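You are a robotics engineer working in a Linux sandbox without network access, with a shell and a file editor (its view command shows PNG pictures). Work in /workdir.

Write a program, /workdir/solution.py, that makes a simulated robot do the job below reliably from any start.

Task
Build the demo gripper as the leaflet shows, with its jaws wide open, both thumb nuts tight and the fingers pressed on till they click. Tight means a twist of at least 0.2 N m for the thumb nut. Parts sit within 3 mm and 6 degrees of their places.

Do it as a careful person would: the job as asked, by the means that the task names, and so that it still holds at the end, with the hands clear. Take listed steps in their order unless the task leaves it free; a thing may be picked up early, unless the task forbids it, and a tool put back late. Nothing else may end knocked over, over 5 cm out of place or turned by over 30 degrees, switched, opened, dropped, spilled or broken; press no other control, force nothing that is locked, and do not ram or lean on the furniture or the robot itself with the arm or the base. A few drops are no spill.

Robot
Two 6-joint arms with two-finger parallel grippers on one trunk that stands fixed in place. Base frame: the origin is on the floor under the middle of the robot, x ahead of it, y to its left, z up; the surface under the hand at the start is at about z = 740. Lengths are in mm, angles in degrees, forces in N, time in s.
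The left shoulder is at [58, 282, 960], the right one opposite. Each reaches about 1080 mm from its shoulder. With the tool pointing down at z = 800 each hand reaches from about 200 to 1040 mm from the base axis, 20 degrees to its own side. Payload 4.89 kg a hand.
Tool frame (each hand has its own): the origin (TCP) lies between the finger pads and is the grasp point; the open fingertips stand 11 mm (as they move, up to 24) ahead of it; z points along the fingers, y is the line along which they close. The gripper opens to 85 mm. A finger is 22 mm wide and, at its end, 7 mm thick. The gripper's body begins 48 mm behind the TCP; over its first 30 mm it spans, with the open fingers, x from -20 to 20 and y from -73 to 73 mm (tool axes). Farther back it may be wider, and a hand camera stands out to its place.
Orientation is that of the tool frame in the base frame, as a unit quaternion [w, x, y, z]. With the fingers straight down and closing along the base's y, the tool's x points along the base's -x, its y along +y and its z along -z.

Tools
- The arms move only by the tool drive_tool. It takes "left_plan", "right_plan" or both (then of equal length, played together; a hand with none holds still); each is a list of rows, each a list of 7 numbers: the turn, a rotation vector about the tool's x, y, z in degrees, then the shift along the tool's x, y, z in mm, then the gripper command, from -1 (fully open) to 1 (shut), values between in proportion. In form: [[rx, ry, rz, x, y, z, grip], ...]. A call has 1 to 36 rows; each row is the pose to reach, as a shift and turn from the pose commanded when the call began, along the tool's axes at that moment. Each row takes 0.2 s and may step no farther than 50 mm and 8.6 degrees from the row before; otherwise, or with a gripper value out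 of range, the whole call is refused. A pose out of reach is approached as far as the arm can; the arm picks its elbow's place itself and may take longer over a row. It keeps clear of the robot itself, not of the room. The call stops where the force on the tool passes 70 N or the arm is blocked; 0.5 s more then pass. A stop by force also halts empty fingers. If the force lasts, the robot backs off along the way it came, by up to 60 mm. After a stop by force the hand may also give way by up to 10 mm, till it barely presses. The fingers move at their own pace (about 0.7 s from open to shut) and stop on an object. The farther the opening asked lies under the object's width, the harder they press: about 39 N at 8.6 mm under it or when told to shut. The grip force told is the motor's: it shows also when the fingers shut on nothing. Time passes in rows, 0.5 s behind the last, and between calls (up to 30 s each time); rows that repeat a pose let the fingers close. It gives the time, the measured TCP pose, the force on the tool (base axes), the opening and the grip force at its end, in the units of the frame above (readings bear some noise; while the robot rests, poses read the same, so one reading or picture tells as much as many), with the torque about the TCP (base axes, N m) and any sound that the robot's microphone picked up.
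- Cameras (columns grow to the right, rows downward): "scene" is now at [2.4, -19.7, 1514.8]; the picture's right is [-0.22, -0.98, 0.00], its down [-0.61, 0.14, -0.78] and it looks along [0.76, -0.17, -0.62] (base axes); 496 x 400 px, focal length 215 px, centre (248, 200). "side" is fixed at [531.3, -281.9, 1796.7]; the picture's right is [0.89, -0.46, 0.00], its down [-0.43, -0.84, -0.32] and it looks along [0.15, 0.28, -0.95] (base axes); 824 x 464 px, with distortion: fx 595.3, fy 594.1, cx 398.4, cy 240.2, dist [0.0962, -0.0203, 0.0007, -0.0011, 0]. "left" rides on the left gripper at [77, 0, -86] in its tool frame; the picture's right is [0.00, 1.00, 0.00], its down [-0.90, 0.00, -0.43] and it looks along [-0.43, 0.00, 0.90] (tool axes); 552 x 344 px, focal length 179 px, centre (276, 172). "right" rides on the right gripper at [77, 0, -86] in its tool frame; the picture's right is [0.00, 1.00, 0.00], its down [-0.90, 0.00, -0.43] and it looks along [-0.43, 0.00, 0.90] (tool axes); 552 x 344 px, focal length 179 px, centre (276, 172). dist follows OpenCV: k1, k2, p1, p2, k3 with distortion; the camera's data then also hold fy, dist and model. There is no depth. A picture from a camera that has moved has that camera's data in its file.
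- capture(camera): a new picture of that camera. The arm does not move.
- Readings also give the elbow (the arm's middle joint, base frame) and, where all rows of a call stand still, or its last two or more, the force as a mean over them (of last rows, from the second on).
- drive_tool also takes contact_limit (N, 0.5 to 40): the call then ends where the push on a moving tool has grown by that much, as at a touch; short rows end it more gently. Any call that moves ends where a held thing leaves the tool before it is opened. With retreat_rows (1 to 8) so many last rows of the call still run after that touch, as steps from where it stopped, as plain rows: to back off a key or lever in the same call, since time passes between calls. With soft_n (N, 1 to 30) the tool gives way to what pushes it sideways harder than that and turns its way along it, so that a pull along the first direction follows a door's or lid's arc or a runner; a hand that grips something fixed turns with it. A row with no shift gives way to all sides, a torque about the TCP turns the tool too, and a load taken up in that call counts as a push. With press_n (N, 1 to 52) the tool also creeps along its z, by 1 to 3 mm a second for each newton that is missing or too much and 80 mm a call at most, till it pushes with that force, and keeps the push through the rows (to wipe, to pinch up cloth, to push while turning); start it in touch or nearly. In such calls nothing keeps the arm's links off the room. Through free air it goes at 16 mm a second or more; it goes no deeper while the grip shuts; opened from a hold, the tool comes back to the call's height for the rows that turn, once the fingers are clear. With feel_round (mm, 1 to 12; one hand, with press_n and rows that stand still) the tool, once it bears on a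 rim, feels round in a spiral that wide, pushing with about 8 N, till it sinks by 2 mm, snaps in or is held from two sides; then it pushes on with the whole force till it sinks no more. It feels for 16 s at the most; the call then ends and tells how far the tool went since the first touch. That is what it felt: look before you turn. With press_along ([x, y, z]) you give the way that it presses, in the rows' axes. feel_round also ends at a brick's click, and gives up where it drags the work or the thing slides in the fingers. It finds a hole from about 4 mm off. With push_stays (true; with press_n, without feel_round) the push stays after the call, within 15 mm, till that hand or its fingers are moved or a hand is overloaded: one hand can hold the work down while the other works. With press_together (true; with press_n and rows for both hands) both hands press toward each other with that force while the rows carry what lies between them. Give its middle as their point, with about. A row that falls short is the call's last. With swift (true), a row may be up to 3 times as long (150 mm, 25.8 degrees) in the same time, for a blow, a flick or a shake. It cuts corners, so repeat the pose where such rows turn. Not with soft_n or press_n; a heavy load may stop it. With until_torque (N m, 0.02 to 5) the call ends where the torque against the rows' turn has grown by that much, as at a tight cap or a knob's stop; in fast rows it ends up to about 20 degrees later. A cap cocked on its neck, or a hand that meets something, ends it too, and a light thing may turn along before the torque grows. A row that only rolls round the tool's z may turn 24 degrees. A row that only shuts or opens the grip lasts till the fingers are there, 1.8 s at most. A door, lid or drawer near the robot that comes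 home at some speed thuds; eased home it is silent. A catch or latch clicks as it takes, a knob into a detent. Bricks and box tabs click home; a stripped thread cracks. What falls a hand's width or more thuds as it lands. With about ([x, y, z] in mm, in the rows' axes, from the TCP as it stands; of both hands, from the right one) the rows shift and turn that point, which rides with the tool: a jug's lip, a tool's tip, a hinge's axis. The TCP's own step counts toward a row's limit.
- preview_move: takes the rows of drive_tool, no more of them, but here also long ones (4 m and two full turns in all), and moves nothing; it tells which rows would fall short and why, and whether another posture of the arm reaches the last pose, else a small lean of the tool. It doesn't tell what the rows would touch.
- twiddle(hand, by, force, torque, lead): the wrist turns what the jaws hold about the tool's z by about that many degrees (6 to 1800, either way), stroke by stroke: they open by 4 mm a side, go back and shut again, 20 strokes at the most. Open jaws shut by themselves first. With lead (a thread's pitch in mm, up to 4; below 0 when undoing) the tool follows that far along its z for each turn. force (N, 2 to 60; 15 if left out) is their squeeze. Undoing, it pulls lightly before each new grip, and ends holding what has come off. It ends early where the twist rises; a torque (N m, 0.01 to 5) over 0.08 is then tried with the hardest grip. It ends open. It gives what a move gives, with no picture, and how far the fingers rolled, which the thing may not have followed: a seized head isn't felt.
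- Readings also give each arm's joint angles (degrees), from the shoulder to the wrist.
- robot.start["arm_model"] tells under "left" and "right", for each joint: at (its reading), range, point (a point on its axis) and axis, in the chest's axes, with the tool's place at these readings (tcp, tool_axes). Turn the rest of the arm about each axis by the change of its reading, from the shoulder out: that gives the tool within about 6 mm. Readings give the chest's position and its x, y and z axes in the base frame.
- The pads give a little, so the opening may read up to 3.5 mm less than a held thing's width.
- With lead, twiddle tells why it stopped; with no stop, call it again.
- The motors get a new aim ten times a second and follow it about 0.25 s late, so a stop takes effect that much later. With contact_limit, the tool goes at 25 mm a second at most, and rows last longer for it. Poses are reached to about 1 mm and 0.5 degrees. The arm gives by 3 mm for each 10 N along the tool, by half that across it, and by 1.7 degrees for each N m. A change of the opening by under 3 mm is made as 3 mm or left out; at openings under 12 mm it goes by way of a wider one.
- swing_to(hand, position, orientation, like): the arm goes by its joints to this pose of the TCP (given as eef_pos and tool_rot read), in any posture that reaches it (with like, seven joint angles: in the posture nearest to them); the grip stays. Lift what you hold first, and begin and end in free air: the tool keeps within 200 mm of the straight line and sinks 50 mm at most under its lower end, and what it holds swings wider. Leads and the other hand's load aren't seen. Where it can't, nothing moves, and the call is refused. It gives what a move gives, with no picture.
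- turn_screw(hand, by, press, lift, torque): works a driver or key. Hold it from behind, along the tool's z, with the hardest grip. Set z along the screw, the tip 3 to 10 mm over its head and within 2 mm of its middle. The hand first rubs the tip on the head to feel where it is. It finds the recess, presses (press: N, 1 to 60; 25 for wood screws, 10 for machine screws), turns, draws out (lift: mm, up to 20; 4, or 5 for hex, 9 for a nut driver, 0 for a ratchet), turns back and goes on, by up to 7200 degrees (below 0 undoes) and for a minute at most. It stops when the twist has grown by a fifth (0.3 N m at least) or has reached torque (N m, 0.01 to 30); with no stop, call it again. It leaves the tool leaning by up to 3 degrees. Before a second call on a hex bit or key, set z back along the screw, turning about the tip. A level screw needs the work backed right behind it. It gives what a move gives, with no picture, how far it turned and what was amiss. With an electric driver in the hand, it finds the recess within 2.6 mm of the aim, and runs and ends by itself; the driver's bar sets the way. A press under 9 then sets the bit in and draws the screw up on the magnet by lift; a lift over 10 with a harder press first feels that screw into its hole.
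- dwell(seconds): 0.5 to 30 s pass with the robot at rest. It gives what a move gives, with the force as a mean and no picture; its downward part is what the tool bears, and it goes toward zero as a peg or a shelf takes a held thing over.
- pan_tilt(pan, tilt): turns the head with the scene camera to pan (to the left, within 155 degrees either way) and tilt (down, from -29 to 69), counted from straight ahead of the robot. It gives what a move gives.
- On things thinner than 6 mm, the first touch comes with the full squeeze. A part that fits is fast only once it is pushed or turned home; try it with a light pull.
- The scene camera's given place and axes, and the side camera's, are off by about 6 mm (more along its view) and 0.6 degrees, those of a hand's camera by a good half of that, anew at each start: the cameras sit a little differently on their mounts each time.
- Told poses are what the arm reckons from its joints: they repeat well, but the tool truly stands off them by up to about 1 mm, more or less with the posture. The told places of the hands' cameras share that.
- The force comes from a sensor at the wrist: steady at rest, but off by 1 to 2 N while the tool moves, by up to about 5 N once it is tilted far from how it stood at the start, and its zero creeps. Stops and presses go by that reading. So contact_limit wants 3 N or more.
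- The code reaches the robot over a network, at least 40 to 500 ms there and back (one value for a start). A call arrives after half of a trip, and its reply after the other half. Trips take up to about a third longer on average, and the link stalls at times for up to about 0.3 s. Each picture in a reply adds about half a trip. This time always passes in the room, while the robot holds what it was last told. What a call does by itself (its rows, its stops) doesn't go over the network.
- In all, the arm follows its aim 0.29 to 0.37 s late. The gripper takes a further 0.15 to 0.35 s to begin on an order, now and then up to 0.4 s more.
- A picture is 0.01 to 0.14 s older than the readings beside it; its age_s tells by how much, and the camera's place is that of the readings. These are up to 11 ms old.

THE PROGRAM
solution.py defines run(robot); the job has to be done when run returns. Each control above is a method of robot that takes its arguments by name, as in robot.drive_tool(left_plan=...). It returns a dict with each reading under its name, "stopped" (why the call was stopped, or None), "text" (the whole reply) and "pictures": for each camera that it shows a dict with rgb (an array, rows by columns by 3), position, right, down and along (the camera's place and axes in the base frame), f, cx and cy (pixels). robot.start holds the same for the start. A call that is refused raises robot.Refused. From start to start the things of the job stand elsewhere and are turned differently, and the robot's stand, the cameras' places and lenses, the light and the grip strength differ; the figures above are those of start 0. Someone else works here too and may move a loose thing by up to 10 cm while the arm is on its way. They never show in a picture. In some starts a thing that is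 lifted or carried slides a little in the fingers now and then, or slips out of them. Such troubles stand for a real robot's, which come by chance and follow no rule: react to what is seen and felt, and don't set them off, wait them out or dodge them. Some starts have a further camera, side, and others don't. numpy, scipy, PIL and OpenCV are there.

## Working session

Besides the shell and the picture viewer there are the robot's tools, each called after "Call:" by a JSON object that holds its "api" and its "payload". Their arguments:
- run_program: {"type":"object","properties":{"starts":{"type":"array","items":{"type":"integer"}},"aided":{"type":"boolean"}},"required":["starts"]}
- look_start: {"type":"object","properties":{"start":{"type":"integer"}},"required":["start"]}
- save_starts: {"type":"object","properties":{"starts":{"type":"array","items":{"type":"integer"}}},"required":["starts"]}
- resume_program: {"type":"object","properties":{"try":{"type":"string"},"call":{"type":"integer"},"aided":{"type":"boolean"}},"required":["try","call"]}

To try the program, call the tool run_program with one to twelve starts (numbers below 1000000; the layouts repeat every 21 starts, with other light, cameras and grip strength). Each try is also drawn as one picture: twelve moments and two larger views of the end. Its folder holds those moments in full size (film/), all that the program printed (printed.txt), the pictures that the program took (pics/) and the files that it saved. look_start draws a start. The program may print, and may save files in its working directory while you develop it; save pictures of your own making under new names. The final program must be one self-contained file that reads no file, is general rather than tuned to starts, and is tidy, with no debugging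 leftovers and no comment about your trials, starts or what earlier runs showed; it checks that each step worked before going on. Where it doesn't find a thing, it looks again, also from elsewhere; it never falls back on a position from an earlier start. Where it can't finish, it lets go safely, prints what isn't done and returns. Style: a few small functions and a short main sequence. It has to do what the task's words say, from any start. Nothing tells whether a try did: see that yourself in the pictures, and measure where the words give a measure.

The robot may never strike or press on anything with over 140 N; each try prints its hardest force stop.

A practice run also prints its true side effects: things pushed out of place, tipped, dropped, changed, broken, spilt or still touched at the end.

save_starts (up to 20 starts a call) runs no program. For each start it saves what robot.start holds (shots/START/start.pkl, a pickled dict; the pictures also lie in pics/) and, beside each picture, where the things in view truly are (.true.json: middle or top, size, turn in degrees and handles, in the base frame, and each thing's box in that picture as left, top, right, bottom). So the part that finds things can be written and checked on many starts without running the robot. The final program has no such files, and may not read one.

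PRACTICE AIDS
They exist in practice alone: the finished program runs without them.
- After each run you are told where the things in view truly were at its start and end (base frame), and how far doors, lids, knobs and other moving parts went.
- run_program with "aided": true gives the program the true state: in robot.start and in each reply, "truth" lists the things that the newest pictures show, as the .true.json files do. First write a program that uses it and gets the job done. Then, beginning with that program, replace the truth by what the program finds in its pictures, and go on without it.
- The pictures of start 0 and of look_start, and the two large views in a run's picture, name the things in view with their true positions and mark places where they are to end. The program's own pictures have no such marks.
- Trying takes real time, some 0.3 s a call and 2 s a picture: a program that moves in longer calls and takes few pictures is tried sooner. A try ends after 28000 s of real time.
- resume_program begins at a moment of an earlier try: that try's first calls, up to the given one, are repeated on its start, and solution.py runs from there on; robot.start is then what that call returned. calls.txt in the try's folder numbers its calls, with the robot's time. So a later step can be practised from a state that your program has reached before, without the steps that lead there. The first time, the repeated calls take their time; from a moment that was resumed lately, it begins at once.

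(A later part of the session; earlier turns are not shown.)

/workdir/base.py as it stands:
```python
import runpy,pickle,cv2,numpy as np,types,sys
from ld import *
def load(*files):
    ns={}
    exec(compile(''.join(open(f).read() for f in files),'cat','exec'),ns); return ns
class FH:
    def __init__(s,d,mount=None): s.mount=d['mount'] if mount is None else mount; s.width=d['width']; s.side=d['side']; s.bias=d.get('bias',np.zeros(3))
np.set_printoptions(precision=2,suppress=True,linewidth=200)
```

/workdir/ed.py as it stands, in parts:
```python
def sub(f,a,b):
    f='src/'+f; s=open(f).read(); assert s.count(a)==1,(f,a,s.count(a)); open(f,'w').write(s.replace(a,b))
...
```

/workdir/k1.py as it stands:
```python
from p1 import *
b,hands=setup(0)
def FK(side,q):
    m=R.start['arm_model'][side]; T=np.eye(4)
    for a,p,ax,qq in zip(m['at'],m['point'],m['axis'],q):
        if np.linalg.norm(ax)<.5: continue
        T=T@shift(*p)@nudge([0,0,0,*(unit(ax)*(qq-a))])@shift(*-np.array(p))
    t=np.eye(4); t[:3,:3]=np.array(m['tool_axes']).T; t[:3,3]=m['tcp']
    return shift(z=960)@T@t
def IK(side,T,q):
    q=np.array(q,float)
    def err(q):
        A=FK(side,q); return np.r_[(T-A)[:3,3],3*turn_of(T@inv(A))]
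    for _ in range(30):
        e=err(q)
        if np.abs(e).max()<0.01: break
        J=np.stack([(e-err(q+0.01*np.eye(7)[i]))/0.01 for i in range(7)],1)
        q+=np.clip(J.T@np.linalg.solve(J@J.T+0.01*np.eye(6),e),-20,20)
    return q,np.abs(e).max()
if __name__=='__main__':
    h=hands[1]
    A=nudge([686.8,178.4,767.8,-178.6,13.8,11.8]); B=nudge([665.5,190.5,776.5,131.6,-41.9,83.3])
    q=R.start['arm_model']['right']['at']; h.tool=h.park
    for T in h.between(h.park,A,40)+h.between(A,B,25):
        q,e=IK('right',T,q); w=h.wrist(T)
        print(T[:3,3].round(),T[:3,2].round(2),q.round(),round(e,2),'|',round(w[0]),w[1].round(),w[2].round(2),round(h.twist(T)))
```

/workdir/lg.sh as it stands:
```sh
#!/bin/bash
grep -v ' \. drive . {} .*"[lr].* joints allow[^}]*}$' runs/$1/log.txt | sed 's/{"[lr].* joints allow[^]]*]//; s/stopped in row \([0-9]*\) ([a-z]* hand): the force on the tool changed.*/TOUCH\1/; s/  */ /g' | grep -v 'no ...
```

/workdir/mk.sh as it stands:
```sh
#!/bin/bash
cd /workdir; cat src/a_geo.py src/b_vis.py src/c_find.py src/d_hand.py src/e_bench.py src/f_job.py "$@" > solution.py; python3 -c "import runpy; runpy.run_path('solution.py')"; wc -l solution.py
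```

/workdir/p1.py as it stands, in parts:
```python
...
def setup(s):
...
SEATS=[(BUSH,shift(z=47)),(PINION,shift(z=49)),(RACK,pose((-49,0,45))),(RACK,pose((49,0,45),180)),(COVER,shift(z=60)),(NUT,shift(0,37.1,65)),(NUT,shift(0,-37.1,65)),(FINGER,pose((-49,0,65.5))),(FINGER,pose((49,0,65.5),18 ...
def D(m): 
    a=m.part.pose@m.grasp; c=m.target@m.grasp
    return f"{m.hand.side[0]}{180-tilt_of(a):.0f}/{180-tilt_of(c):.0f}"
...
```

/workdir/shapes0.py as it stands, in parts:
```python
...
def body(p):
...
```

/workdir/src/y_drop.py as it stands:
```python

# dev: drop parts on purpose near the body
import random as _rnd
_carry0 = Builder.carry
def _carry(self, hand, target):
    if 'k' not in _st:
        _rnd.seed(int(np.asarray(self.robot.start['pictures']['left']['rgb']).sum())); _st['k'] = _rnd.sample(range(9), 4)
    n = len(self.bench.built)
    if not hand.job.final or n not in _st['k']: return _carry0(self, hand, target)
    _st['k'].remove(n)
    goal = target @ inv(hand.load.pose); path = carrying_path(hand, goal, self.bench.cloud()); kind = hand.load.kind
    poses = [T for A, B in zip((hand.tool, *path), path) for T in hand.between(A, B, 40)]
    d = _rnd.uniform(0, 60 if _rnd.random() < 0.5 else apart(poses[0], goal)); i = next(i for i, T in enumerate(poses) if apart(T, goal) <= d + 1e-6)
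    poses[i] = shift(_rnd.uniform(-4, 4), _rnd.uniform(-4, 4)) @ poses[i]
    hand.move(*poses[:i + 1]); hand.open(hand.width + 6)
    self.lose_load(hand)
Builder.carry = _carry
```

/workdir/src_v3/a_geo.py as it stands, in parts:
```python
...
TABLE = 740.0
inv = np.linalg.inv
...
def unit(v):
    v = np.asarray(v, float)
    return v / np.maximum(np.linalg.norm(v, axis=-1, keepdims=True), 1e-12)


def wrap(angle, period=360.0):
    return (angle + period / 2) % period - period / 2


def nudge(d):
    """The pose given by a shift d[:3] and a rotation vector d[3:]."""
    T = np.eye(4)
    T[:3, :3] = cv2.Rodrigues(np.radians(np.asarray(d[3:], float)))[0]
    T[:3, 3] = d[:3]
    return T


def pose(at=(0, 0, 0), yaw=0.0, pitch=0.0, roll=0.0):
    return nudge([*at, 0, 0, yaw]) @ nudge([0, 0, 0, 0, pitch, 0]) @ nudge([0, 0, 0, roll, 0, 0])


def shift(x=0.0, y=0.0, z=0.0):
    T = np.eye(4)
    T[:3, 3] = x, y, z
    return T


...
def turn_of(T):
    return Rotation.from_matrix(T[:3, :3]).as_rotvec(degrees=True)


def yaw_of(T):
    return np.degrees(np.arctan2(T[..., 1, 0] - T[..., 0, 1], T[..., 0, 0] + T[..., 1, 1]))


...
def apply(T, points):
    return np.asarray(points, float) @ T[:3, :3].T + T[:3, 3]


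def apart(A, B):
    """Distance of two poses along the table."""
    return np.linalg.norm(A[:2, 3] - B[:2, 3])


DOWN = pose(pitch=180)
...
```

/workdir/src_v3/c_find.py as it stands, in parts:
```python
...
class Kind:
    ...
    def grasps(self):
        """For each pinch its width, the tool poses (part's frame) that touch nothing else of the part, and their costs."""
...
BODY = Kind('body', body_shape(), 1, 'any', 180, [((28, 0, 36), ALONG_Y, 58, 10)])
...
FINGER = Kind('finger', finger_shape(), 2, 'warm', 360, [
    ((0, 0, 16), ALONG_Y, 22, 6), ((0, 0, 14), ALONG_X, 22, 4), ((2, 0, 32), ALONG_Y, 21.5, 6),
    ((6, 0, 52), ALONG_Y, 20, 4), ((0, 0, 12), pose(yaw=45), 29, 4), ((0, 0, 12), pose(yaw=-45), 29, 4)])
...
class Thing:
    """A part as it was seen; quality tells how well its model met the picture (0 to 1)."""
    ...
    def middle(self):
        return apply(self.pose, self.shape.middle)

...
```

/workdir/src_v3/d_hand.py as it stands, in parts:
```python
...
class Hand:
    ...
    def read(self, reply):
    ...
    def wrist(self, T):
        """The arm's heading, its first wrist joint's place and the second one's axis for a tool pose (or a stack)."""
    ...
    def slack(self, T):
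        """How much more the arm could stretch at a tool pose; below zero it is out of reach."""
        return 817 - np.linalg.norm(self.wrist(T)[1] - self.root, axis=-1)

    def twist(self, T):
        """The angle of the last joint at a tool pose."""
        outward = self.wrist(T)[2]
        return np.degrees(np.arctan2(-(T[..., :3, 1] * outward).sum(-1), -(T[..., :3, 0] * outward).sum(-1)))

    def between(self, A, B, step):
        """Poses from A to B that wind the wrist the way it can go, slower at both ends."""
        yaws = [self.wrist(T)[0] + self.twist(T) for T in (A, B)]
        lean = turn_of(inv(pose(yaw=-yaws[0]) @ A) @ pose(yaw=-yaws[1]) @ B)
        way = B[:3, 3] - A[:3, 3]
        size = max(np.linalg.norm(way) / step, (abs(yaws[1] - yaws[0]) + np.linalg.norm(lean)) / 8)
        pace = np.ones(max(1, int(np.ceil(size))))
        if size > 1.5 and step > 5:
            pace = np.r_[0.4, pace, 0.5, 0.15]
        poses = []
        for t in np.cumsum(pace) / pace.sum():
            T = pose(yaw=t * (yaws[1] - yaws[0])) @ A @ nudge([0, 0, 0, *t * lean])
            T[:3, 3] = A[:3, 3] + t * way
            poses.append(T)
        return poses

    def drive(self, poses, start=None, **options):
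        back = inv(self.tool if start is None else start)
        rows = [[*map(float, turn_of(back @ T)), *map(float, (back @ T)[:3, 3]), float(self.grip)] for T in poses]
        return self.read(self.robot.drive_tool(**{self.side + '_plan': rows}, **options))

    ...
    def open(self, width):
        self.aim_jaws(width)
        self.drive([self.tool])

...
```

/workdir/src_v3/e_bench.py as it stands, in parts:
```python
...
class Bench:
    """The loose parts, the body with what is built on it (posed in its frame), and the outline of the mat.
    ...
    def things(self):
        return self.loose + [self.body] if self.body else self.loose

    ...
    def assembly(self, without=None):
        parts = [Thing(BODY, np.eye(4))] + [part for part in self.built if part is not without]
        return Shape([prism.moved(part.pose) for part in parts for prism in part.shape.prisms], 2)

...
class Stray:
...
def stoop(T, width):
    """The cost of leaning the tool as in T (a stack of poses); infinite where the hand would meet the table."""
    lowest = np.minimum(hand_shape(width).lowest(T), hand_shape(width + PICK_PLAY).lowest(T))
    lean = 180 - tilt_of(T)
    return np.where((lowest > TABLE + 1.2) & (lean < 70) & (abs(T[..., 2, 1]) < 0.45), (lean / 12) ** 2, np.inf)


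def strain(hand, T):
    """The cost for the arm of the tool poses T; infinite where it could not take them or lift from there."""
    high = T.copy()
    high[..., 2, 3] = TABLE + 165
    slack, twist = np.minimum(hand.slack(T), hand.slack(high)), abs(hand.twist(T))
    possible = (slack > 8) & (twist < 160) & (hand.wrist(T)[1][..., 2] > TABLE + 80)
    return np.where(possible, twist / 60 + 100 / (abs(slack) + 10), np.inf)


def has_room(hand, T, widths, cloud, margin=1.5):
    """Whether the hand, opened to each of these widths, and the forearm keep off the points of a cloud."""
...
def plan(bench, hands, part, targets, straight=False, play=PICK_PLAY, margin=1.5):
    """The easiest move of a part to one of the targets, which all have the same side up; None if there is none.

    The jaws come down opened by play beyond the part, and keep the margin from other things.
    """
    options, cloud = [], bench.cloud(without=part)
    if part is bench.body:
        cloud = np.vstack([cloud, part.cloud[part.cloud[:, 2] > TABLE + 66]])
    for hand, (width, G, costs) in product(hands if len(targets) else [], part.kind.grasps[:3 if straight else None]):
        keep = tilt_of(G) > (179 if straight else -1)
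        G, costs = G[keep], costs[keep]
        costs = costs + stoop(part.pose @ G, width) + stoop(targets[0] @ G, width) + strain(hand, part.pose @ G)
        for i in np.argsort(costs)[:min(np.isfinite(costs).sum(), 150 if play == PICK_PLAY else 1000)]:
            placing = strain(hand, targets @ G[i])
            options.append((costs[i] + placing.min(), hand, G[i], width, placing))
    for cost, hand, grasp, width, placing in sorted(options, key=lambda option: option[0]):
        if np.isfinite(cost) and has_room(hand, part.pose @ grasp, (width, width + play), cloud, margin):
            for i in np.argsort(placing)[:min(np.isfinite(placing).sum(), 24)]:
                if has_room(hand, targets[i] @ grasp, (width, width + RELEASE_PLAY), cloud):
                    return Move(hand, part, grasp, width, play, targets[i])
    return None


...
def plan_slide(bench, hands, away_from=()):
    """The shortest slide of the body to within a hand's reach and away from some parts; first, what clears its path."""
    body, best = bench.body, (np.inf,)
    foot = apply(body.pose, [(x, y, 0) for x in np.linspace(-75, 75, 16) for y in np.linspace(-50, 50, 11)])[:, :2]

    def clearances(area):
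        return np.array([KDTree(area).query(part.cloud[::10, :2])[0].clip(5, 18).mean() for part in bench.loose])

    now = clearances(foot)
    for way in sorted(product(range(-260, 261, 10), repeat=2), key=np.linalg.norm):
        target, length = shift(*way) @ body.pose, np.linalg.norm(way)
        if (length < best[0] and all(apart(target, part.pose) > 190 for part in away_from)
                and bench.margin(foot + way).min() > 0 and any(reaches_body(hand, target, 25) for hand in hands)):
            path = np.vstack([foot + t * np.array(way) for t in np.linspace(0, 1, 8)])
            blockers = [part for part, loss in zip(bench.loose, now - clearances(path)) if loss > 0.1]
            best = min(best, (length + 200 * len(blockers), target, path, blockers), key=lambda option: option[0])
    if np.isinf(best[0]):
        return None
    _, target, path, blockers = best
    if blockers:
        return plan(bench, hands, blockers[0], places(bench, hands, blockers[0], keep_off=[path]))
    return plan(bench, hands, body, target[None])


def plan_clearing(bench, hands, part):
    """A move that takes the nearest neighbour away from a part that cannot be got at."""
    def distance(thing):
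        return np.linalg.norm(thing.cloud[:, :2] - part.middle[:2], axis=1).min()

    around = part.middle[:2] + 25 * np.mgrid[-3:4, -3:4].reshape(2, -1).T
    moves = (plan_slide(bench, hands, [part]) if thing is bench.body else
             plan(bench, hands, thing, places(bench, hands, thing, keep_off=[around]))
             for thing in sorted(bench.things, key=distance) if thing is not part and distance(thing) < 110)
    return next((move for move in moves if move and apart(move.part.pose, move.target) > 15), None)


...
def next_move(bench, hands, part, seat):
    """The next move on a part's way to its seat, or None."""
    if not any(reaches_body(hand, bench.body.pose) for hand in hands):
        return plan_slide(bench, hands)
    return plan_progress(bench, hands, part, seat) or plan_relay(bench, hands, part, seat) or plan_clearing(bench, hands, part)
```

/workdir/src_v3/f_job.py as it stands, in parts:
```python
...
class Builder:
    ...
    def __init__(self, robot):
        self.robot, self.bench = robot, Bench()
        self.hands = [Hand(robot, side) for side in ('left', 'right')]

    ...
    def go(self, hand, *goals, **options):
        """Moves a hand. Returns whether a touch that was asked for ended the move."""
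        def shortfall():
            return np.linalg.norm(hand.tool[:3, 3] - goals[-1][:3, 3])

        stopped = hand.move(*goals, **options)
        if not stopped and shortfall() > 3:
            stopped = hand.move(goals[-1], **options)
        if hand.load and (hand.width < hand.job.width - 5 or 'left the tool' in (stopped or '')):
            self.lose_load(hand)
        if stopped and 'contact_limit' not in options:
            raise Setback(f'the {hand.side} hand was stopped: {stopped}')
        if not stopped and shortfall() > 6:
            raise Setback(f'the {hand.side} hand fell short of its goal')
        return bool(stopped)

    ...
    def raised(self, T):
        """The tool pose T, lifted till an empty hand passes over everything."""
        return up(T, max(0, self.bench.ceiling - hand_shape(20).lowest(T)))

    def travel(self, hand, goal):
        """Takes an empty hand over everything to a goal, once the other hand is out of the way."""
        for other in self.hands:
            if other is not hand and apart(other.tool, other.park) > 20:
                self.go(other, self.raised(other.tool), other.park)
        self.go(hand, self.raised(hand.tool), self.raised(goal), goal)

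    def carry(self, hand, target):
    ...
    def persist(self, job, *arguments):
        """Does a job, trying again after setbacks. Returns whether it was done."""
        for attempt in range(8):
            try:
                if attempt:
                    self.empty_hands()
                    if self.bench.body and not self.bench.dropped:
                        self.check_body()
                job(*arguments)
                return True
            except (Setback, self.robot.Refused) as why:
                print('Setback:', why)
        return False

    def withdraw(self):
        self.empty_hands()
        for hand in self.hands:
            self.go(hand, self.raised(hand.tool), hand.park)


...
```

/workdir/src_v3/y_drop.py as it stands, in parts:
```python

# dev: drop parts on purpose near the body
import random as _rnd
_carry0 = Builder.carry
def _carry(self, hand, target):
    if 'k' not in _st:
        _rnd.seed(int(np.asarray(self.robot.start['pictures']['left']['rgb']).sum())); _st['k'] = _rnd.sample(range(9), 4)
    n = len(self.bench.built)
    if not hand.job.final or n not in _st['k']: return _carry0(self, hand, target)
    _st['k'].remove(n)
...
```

```bash
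cd /workdir && cat ed.py && cat > e4.py <<'EOF'
from ed import *
between('d_hand.py', "    def between(self, A, B, step):", "    def drive(self", '''    def clears_arm(self, T):
        """Whether the open hand keeps off its own forearm at a tool pose, however it is twisted."""
        joint = self.wrist(T)[1]
        arm = np.array([joint + d * unit(self.root - joint) for d in range(0, 301, 50)]) - T[..., :3, 3]
        ahead = (arm * T[..., :3, 2]).sum(-1)
        return (((arm ** 2).sum(-1) - ahead ** 2 > 140 ** 2) | (abs(ahead + 55) > 115)).all(0)

    def between(self, A, B, step):
        """Poses from A to B that swing the tool's axis the short way and wind the wrist the way it can go."""
        swing = Rotation.align_vectors(B[:3, 2], A[:3, 2])[0].as_rotvec(degrees=True) @ A[:3, :3]
        winding = self.wrist(A)[0] + self.twist(A) - self.wrist(B)[0] - self.twist(B)
        roll = winding + wrap(yaw_of(inv(A @ nudge([0, 0, 0, *swing])) @ B) - winding)
        way = B[:3, 3] - A[:3, 3]
        size = max(np.linalg.norm(way) / step, np.linalg.norm([*swing, roll]) / 8)
        pace = np.ones(max(1, int(np.ceil(size))))
        if size > 1.5 and step > 5:
            pace = np.r_[0.4, pace, 0.5, 0.15]
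        return [shift(*t * way) @ A @ nudge([0, 0, 0, *t * swing]) @ pose(yaw=t * roll) for t in np.cumsum(pace) / pace.sum()]

''')
sub('e_bench.py', "(hand.wrist(T)[1][..., 2] > TABLE + 80)", "(hand.wrist(T)[1][..., 2] > TABLE + 80) & hand.clears_arm(T)")
sub('f_job.py', '''                self.go(other, self.raised(other.tool), other.park)
        self.go(hand, self.raised(hand.tool), self.raised(goal), goal)
''', '''                self.go(other, *self.high_path(other, other.park))
        self.go(hand, *self.high_path(hand, goal), goal)
''')
sub('f_job.py', '''    def travel(self, hand, goal):''', '''    def high_path(self, hand, goal):
        start = self.raised(hand.tool)
        return [start, *map(self.raised, hand.between(start, self.raised(goal), 40))]

    def travel(self, hand, goal):''')
sub('f_job.py', "            self.go(hand, self.raised(hand.tool), hand.park)", "            self.go(hand, *self.high_path(hand, hand.park))")
EOF
python3 e4.py && ./mk.sh && python3 -c "import scipy; print(scipy.__version__)" && cat > k3.py <<'EOF'
from k1 import *
rng=np.random.default_rng(1); worst=[0,0,0,0,0,0]; n=0
while n<300:
    h=hands[n%2]
    def rnd():
        while True:
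            T=pose((rng.uniform(600,1000),rng.uniform(-400,400),850),rng.uniform(0,360),rng.choice([0,rng.uniform(0,69)]))@pose(yaw=rng.uniform(0,360))@DOWN
            if np.isfinite(strain(h,T[None])[0]): return T
    A,B=(h.park if rng.random()<.3 else rnd()),rnd(); n+=1
    P=np.array([A,*h.between(A,B,40)])
    assert np.abs(P[-1]-B).max()<1e-6
    st=max(np.linalg.norm(turn_of(inv(a)@b)) for a,b in zip(P,P[1:])); tw=h.twist(P)
    j=h.wrist(P); side=np.degrees(np.arcsin(h.sign*(P[:,:3,2]*np.c_[-np.sin(np.radians(j[0])),np.cos(np.radians(j[0])),0*j[0]]).sum(1)))
    worst=np.maximum(worst,[st,-h.slack(P).min(),abs(tw).max(),abs(np.diff(tw)).max(),(~h.clears_arm(P)).sum(),side.max()])
print(worst)
A=hands[0].park; print(hands[0].between(A,A,40)[0]-A)
EOF
python3 k3.py
```

```text
def sub(f,a,b):
    f='src/'+f; s=open(f).read(); assert s.count(a)==1,(f,a,s.count(a)); open(f,'w').write(s.replace(a,b))
def between(f,a,b,new):
    f='src/'+f; s=open(f).read(); i=s.index(a); j=s.index(b,i) if b else len(s); open(f,'w').write(s[:i]+new+s[j:])
1633 solution.py
1.16.1
[  7.76   0.   159.7   11.37   8.    49.41]
[[0. 0. 0. 0.]
 [0. 0. 0. 0.]
 [0. 0. 0. 0.]
 [0. 0. 0. 0.]]
```

```bash
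cd /workdir && python3 - <<'EOF'
from ed import *
sub('d_hand.py', "align_vectors(B[:3, 2], A[:3, 2])", "align_vectors([B[:3, 2]], [A[:3, 2]])")
sub('d_hand.py', "> 140 ** 2", "> 144 ** 2")
EOF
python3 k3.py | head -1; (python3 p1.py > o1.txt 2>&1 &) ; timeout 550 python3 p5.py 0 1 2 4 5 7 > o2.txt 2>&1; cat o1.txt o2.txt
```

```text
[  7.76   0.   159.7   11.37   0.    38.5 ]
0 bush:r15/15:199 r l r l l r r l r 18.5
1 body:r7/7:45 r r l r cover:l15/15:301 r r r r r 9.1
2 r r r r cover:l15/15:231 r r r r r 6.5
3 body:r0/0:45 r r r rack:l0/0:87 r r r r r finger:r0/0:31 r 11.0
4 r l l r l r r finger:r15/15:201 r r 7.5
5 l l r rack:l22/23:215 l l r l r r 7.6
6 r pinion:l0/0:123 r rack:r22/22:248 r rack:l0/0:162 r cover:l7/7:226 r r r r finger:l15/15:163 r 12.1
7 r l r l l r l r finger:l38/38:217 r 8.1
8 bush:l8/8:145 l l l l l nut:l15/15:231 l r finger:r0/0:240 l finger:r0/0:141 l 12.0
9 r r rack:l15/15:148 r rack:l0/0:118 r cover:l0/0:232 r r r r r 10.6
10 body:r8/8:54 r r r r l r r r r 7.7
11 l l l l l r l finger:l15/15:98 l l 9.8
12 body:l7/7:73 l l rack:r15/15:216 l l l l nut:r0/0:114 l finger:r0/0:101 l l 12.0
13 finger:r0/0:112 body:r7/7:89 r pinion:l0/0:278 r r r cover:l0/0:115 r r r r r 13.6
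14 r pinion:l0/0:37 r r rack:l0/0:174 r cover:l8/7:277 r r r finger:r15/15:195 r r 11.1
15 r l l rack:l0/0:156 r l r r finger:l15/15:266 l r 9.6
bush 180 [-0.  0. -1.] w18:l0/0>180 tip r0.0 z7.0 w18:l22/50>108 tip r2.5 z5.3 w18:l25/33>50 tip r3.0 z0.6 F (8s) | w18:l22/50>108 tip r2.5 z5.3 w18:l25/32>50 tip r3.0 z0.6 F (2s) | w18:r22/50>108 tip r2.5 z5.3 w18:r25/33>50 tip r3.0 z0.6 F (2s)
bush 108 [-0.7 -0.7 -0.3] nutw25:l0/0>0 w18:l25/33>50 tip r3.0 z0.6 F (5s) | w18:l25/33>50 tip r3.0 z0.6 F (1s) | w18:l25/33>50 tip r3.0 z0.6 F (1s)
pinion 90 [0.7 0.7 0. ] bodyw58:r0/0>0 w27.3:l68/22>0 F (5s) | w27.3:l0/0>90 w27.3:l38/52>0 F (3s) | w27.3:l67/22>0 F (0s)
rack 129 [ 0.   0.8 -0.6] w18:l24/15>90 w18:l0/0>90 w12:l38/52>0 F (5s)
rack 90 [0. 1. 0.] w12:l30/60>0 F (0s) | w12:l45/45>0 F (1s) | w12:l22/68>0 F (1s)
rack 90 [-0.4 -0.9  0. ] nutw25:l0/0>0 w15:l61/52>90 w12:l60/30>0 F (22s) | w15:l46/68>90 w12:l60/30>0 F (12s) | w15:l61/52>90 w12:l60/30>0 F (9s)
rack 90 [1. 0. 0.] w15:l0/0>90 w12:l60/30>0 F (2s) | w12:l60/30>0 F (0s) | w15:l0/0>90 w12:l60/30>0 F (2s)
cover 180 [-0.  0. -1.] w58:l52/60>68 F (4s) | w58:l45/68>68 F (1s) | w58:l0/0>180 w58:l52/60>68 F (5s)
nut 180 [-0.  0. -1.] w25:r0/0>180 w25:r30/60>90 w25:l52/38>0 F (16s) | w25:l30/60>90 w25:r52/38>0 F (4s) | w25:l0/0>180 w25:l45/45>90 w25:l0/0>90 w25:l45/45>0 F (16s)
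nut 43 [0.5 0.5 0.7] w25:r20/22>0 F (2s) | w25:r20/22>0 F (2s) | w25:l21/22>0 F (1s)
nut 90 [ 0.7  0.7 -0. ] w25:r52/38>0 F (1s) | w25:l22/68>0 F (1s) | w25:r17/17>90 w25:l27/68>0 F (6s)
finger 93 [ 0.  -1.  -0.1] w22:r41/52>0 F (3s) | w22:r3/3>93 w22:r41/52>0 F (4s) | w22:r48/45>0 F (0s)
finger 93 [ 0.   1.  -0.1] w22:r26/68>0 F (0s) | w22:r41/52>0 F (1s) | w22:r48/45>0 F (0s)
finger 85 [-1.   0.   0.1] w22:r40/45>0 F (1s) | w22:r40/45>0 F (1s)
finger 109 [ 0.9  0.  -0.3] w22:l41/68>0 F (0s) | w22:r41/68>0 F (0s)
```

```bash
cd /workdir && ./lg.sh 021_start94 | grep -n "cannot be got" | head -2; ./lg.sh 021_start94 | grep -B14 -m1 "cannot be got" | cut -c1-300
```

```text
934:2056.0 #749 !! SETBACK the finger cannot be got at
960:2116.5 #767 !! SETBACK the finger cannot be got at
2015.9 #741 -> True <body [812.8 -36.0 740.0] r[ 0. 0. 74.3] q0.63> 
2015.9 #741 -> (<finger [1003.4 -16.3 751.0] r[ 113. 16.4 -123. ] q0.53>) 
2015.9 #741 keep_album
2015.9 #741 -> ([-49.2 0.0 65.5] r[0. 0. 0.], 0.51) 
2015.9 #741 -> inward 0.0 
2015.9 #741 locate . finger
2039.8 #743 look view221 r [935.7 -35.4 905.5] r[-22.1 158.8 3.8] TRUE finger [973.0, -26.0, 752.0] y-164.0 t85
2039.8 #743 -> (<finger [1004.4 -16.5 751.0] r[ 113.4 15.9 -123.3] q0.65>) 
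2039.8 #743 examine . right <finger [1004.4 -16.5 751.0] r[ 113.4 15.9 -123.3] q0.65>
2045.6 #745 look view222 r [936.9 -35.2 908.6] r[100.4 132.4 23.3] TRUE finger [973.0, -26.0, 752.0] y-164.0 t85
2050.8 #747 look view223 r [936.5 -36.0 905.8] r[-21.7 158.8 3.5] TRUE finger [973.0, -26.0, 752.0] y-164.0 t85
2056.0 #749 look view224 r [936.6 -35.9 908.4] r[-129.9 98.6 -17.3] TRUE finger [973.0, -26.0, 752.0] y-164.0 t85
2056.0 #749 -> True (6.5s)
2056.0 #749 -> <finger [1003.8 -16.0 751.0] r[ 112.3 17.6 -122.2] q0.46> (7.1s)
2056.0 #749 !! SETBACK the finger cannot be got at
```

```bash
cd /workdir && cat o1.txt | tail -5; cat > k4.py <<'EOF'
from p1 import *
b,hands=setup(94%21); b.loose=[]; b.body.pose=pose((812.8,-36,740),74.3)
for k2,S2 in SEATS[:8]: b.built.append(Thing(k2,S2))
b.body.shape=b.assembly()
p=Thing(FINGER,nudge([1003.8,-16,751,112.3,17.6,-122.2])); b.loose.append(p)
print(p.middle, apply(inv(b.body.pose),p.middle))
cloud=b.cloud(without=p)
for h in hands:
  for w,G,c in FINGER.grasps:
    T=p.pose@G; s=np.isfinite(stoop(T,w)); r=np.isfinite(strain(h,T))
    ok=[i for i in np.flatnonzero(s&r)]
    high=T.copy(); high[:,2,3]=TABLE+165
    print(h.side,w,s.sum(),(s&r).sum(),sum(has_room(h,T[i],(w,w+14),cloud) for i in ok[:200]),'best slack',h.slack(T)[s].max(initial=-999).round(),h.slack(high)[s].max(initial=-999).round())
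m=next_move(b,hands,p,SEATS[8][1]); print(m and (m.part.kind.name,D(m),m.target))
print(plan_slide(b,hands,[p]))
EOF
python3 k4.py
```

```text
12 body:l7/7:73 l l rack:r15/15:216 l l l l nut:r0/0:114 l finger:r0/0:101 l l 12.0
13 finger:r0/0:112 body:r7/7:89 r pinion:l0/0:278 r r r cover:l0/0:115 r r r r r 13.6
14 r pinion:l0/0:37 r r rack:l0/0:174 r cover:l8/7:277 r r r finger:r15/15:195 r r 11.1
15 r l l rack:l0/0:156 r l r r finger:l15/15:266 l r 9.6
16 body:l7/7:63 l l l l cover:l22/23:163 l nut:r22/22:276 l r l finger:r0/0:137 l 9.5
[974.28 -25.49 752.17] [  53.81 -152.61   12.17]
left 22 500 0 0 best slack 4.0 14.0
left 22 0 0 0 best slack -999.0 -999.0
left 21.5 464 26 0 best slack 14.0 23.0
left 20 377 39 0 best slack 27.0 37.0
left 29 0 0 0 best slack -999.0 -999.0
left 29 0 0 0 best slack -999.0 -999.0
right 22 500 45 0 best slack 76.0 95.0
right 22 0 0 0 best slack -999.0 -999.0
right 21.5 464 48 0 best slack 91.0 111.0
right 20 377 61 0 best slack 113.0 132.0
right 29 0 0 0 best slack -999.0 -999.0
right 29 0 0 0 best slack -999.0 -999.0
None
Move(hand=<Hand object at 0x7f5951cbd6a0>, part=<Thing object at 0x7f594073c6e0>, grasp=array([[ 0.97,  0.  , -0.26, 30.44],
       [ 0.  , -1.  ,  0.  ,  0.  ],
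       [-0.26, -0.  , -0.97, 45.1 ],
       [ 0.  ,  0.  ,  0.  ,  1.  ]]), width=58, play=14, target=array([[  0.27,  -0.96,   0.  , 802.8 ],
       [  0.96,   0.27,   0.  , -36.  ],
       [  0.  ,   0.  ,   1.  , 740.  ],
       [  0.  ,   0.  ,   0.  ,   1.  ]]), final=False)
```

```bash
cd /workdir && cat > e4.py <<'EOF'
from ed import *
sub('e_bench.py', "all(apart(target, part.pose) > 190 for part in away_from)", "all(apart(target, T) > max(190, apart(body.pose, T) + 50) for T in away_from)")
sub('e_bench.py', "within a hand's reach and away from some parts;", "within a hand's reach and away from some poses;")
sub('e_bench.py', "plan_slide(bench, hands, [part]) if", "plan_slide(bench, hands, [shift(*part.middle)]) if")
sub('e_bench.py', '''             for thing in sorted(bench.things, key=distance) if thing is not part and distance(thing) < 110)''',
'''             for thing in sorted(bench.things, key=distance)
             if thing is not part and distance(thing) < 100 + thing.cloud[:, 2].max() - TABLE)''')
sub('f_job.py', '''        if stopped and 'contact_limit' not in options:
''', '''        if stopped and 'contact_limit' not in options:
            self.collisions += 1
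''')
sub('f_job.py', "        self.robot, self.bench = robot, Bench()\n", "        self.robot, self.bench, self.collisions = robot, Bench(), 0\n")
sub('f_job.py', '''        """Does a job, trying again after setbacks. Returns whether it was done."""
''', '''        """Does a job, trying again after setbacks unless the hands keep running into things. Returns whether it was done."""
''')
sub('f_job.py', '''                print('Setback:', why)
''', '''                print('Setback:', why)
                if self.collisions > 2:
                    break
''')
EOF
python3 e4.py; sed -i '$d' k4.py; cat >> k4.py <<'EOF'
for i in range(5):
    m=next_move(b,hands,p,SEATS[8][1]); print(m and (m.part.kind.name,D(m),m.target[:3,3],m.final))
    if not m or m.final: break
    m.part.pose=m.target
EOF
python3 k4.py | tail -5; tail -4 o1.txt; grep -c "was stopped" runs/01[4-9]*/printed.txt runs/02[01]*/printed.txt | grep -v ":0"
```

```text
right 20 377 61 0 best slack 113.0 132.0
right 29 0 0 0 best slack -999.0 -999.0
right 29 0 0 0 best slack -999.0 -999.0
None
None
17 l l l l l r r r finger:l8/8:102 l 7.1
18 l l rack:r30/30:288 l l cover:l15/15:257 l r l r r 7.2
19 l l l rack:l15/15:177 l cover:l7/7:120 l nut:r8/8:141 r r r r 7.4
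20 body:l0/0:41 bush:l30/30:302 l l l l l nut:r8/8:310 l r finger:r30/30:268 l finger:r15/15:330 l 8.7
runs/017_start78/printed.txt:1
runs/021_start96/printed.txt:15
```

```bash
cd /workdir && sed -i 's/^m=next_move.*//' k4.py && cat >> k4.py <<'EOF'
m=plan_slide(b,hands,[shift(*p.middle)]); print(m and m.target)
print(np.linalg.norm(b.body.cloud[:,:2]-p.middle[:2],axis=1).min(), b.body.cloud[:,2].max())
m=plan_clearing(b,hands,p); print(m and m.target)
EOF
python3 k4.py | tail -12; grep -B3 -A3 "was stopped" runs/017_start78/printed.txt | cut -c1-250
```

```text
left 29 0 0 0 best slack -999.0 -999.0
left 29 0 0 0 best slack -999.0 -999.0
right 22 500 45 0 best slack 76.0 95.0
right 22 0 0 0 best slack -999.0 -999.0
right 21.5 464 48 0 best slack 91.0 111.0
right 20 377 61 0 best slack 113.0 132.0
right 29 0 0 0 best slack -999.0 -999.0
right 29 0 0 0 best slack -999.0 -999.0
None
None
102.6088748150551 867.5
None
 search cover v 96 true [] found None
Setback: the nut slipped out of the right hand
 search nut v 124 true [([0, -36, 78], 0)] found ([0, -37, 78], 1)
Setback: the right hand was stopped: stopped in row 2 (right hand): the force on the tool passed its limit at 100 N (the readings are from after the stop); the commanded pose is now the measured one
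Setback: the nut slipped out of the right hand
 search nut v 137 true [([0, -35, 78], 0)] found None
Setback: no nut was found
```

```bash
cd /workdir && cat > k5.py <<'EOF'
exec(open('k4.py').read().split("cloud=b.cloud")[0])
import p1
g=plan_slide.__globals__; plan0=g['plan']
def plan(bench,hands,part,targets,**k):
    r=plan0(bench,hands,part,targets,**k); print('plan',part.kind.name,len(targets),targets[0][:3,3],r and D(r)); return r
g['plan']=plan
plan_slide(b,hands,[shift(*p.middle)])
for h in hands:
    w,G,c=BODY.grasps[0]; cloud=np.vstack([b.cloud(without=b.body),b.body.cloud[b.body.cloud[:,2]>TABLE+66]])
    T=b.body.pose@G; cost=c+2*stoop(T,w)+strain(h,T); o=np.argsort(cost)[:np.isfinite(cost).sum()]
    ok=[n for n,i in enumerate(o) if has_room(h,T[i],(w,w+14),cloud)]
    print(h.side,len(o),ok[:20],len(ok))
EOF
python3 k5.py
```

```text
[974.28 -25.49 752.17] [  53.81 -152.61   12.17]
plan body 1 [762.8 -46.  740. ] None
left 460 [6, 7, 10, 11, 17, 19, 29, 30, 34, 35, 36, 37, 38, 39, 40, 41, 47, 48, 49, 51] 327
right 481 [34, 49, 50, 69, 79, 92, 98, 99, 113, 123, 125, 152, 154, 160, 167, 168, 171, 185, 186, 194] 90
```

```bash
cd /workdir && cat > e4.py <<'EOF'
from ed import *
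sub('e_bench.py', '''    if part is bench.body:
        cloud = np.vstack([cloud, part.cloud[part.cloud[:, 2] > TABLE + 66]])
''', '''    around = np.vstack([cloud, part.cloud[part.cloud[:, 2] > TABLE + 66]]) if part is bench.body else cloud
''')
sub('e_bench.py', "(width, width + play), cloud, margin):", "(width, width + play), around, margin):")
EOF
python3 e4.py; python3 k4.py | tail -n +14 | cut -c1-150 | head; ./mk.sh src/z_dev.py src/y_drop.py
```

```text
('body', 'l15/15', array([762.8, -46. , 740. ]), False)
('finger', 'r33/52', array([ 840.25, -221.43,  740.  ]), False)
('finger', 'r0/0', array([776.06,   1.17, 805.5 ]), True)
[[  0.27  -0.96   0.   752.8 ]
 [  0.96   0.27   0.     4.  ]
 [  0.     0.     1.   740.  ]
 [  0.     0.     0.     1.  ]]
101.13214395174747 867.5
[[  0.27  -0.96   0.   752.8 ]
 [  0.96   0.27   0.     4.  ]
1774 solution.py
```

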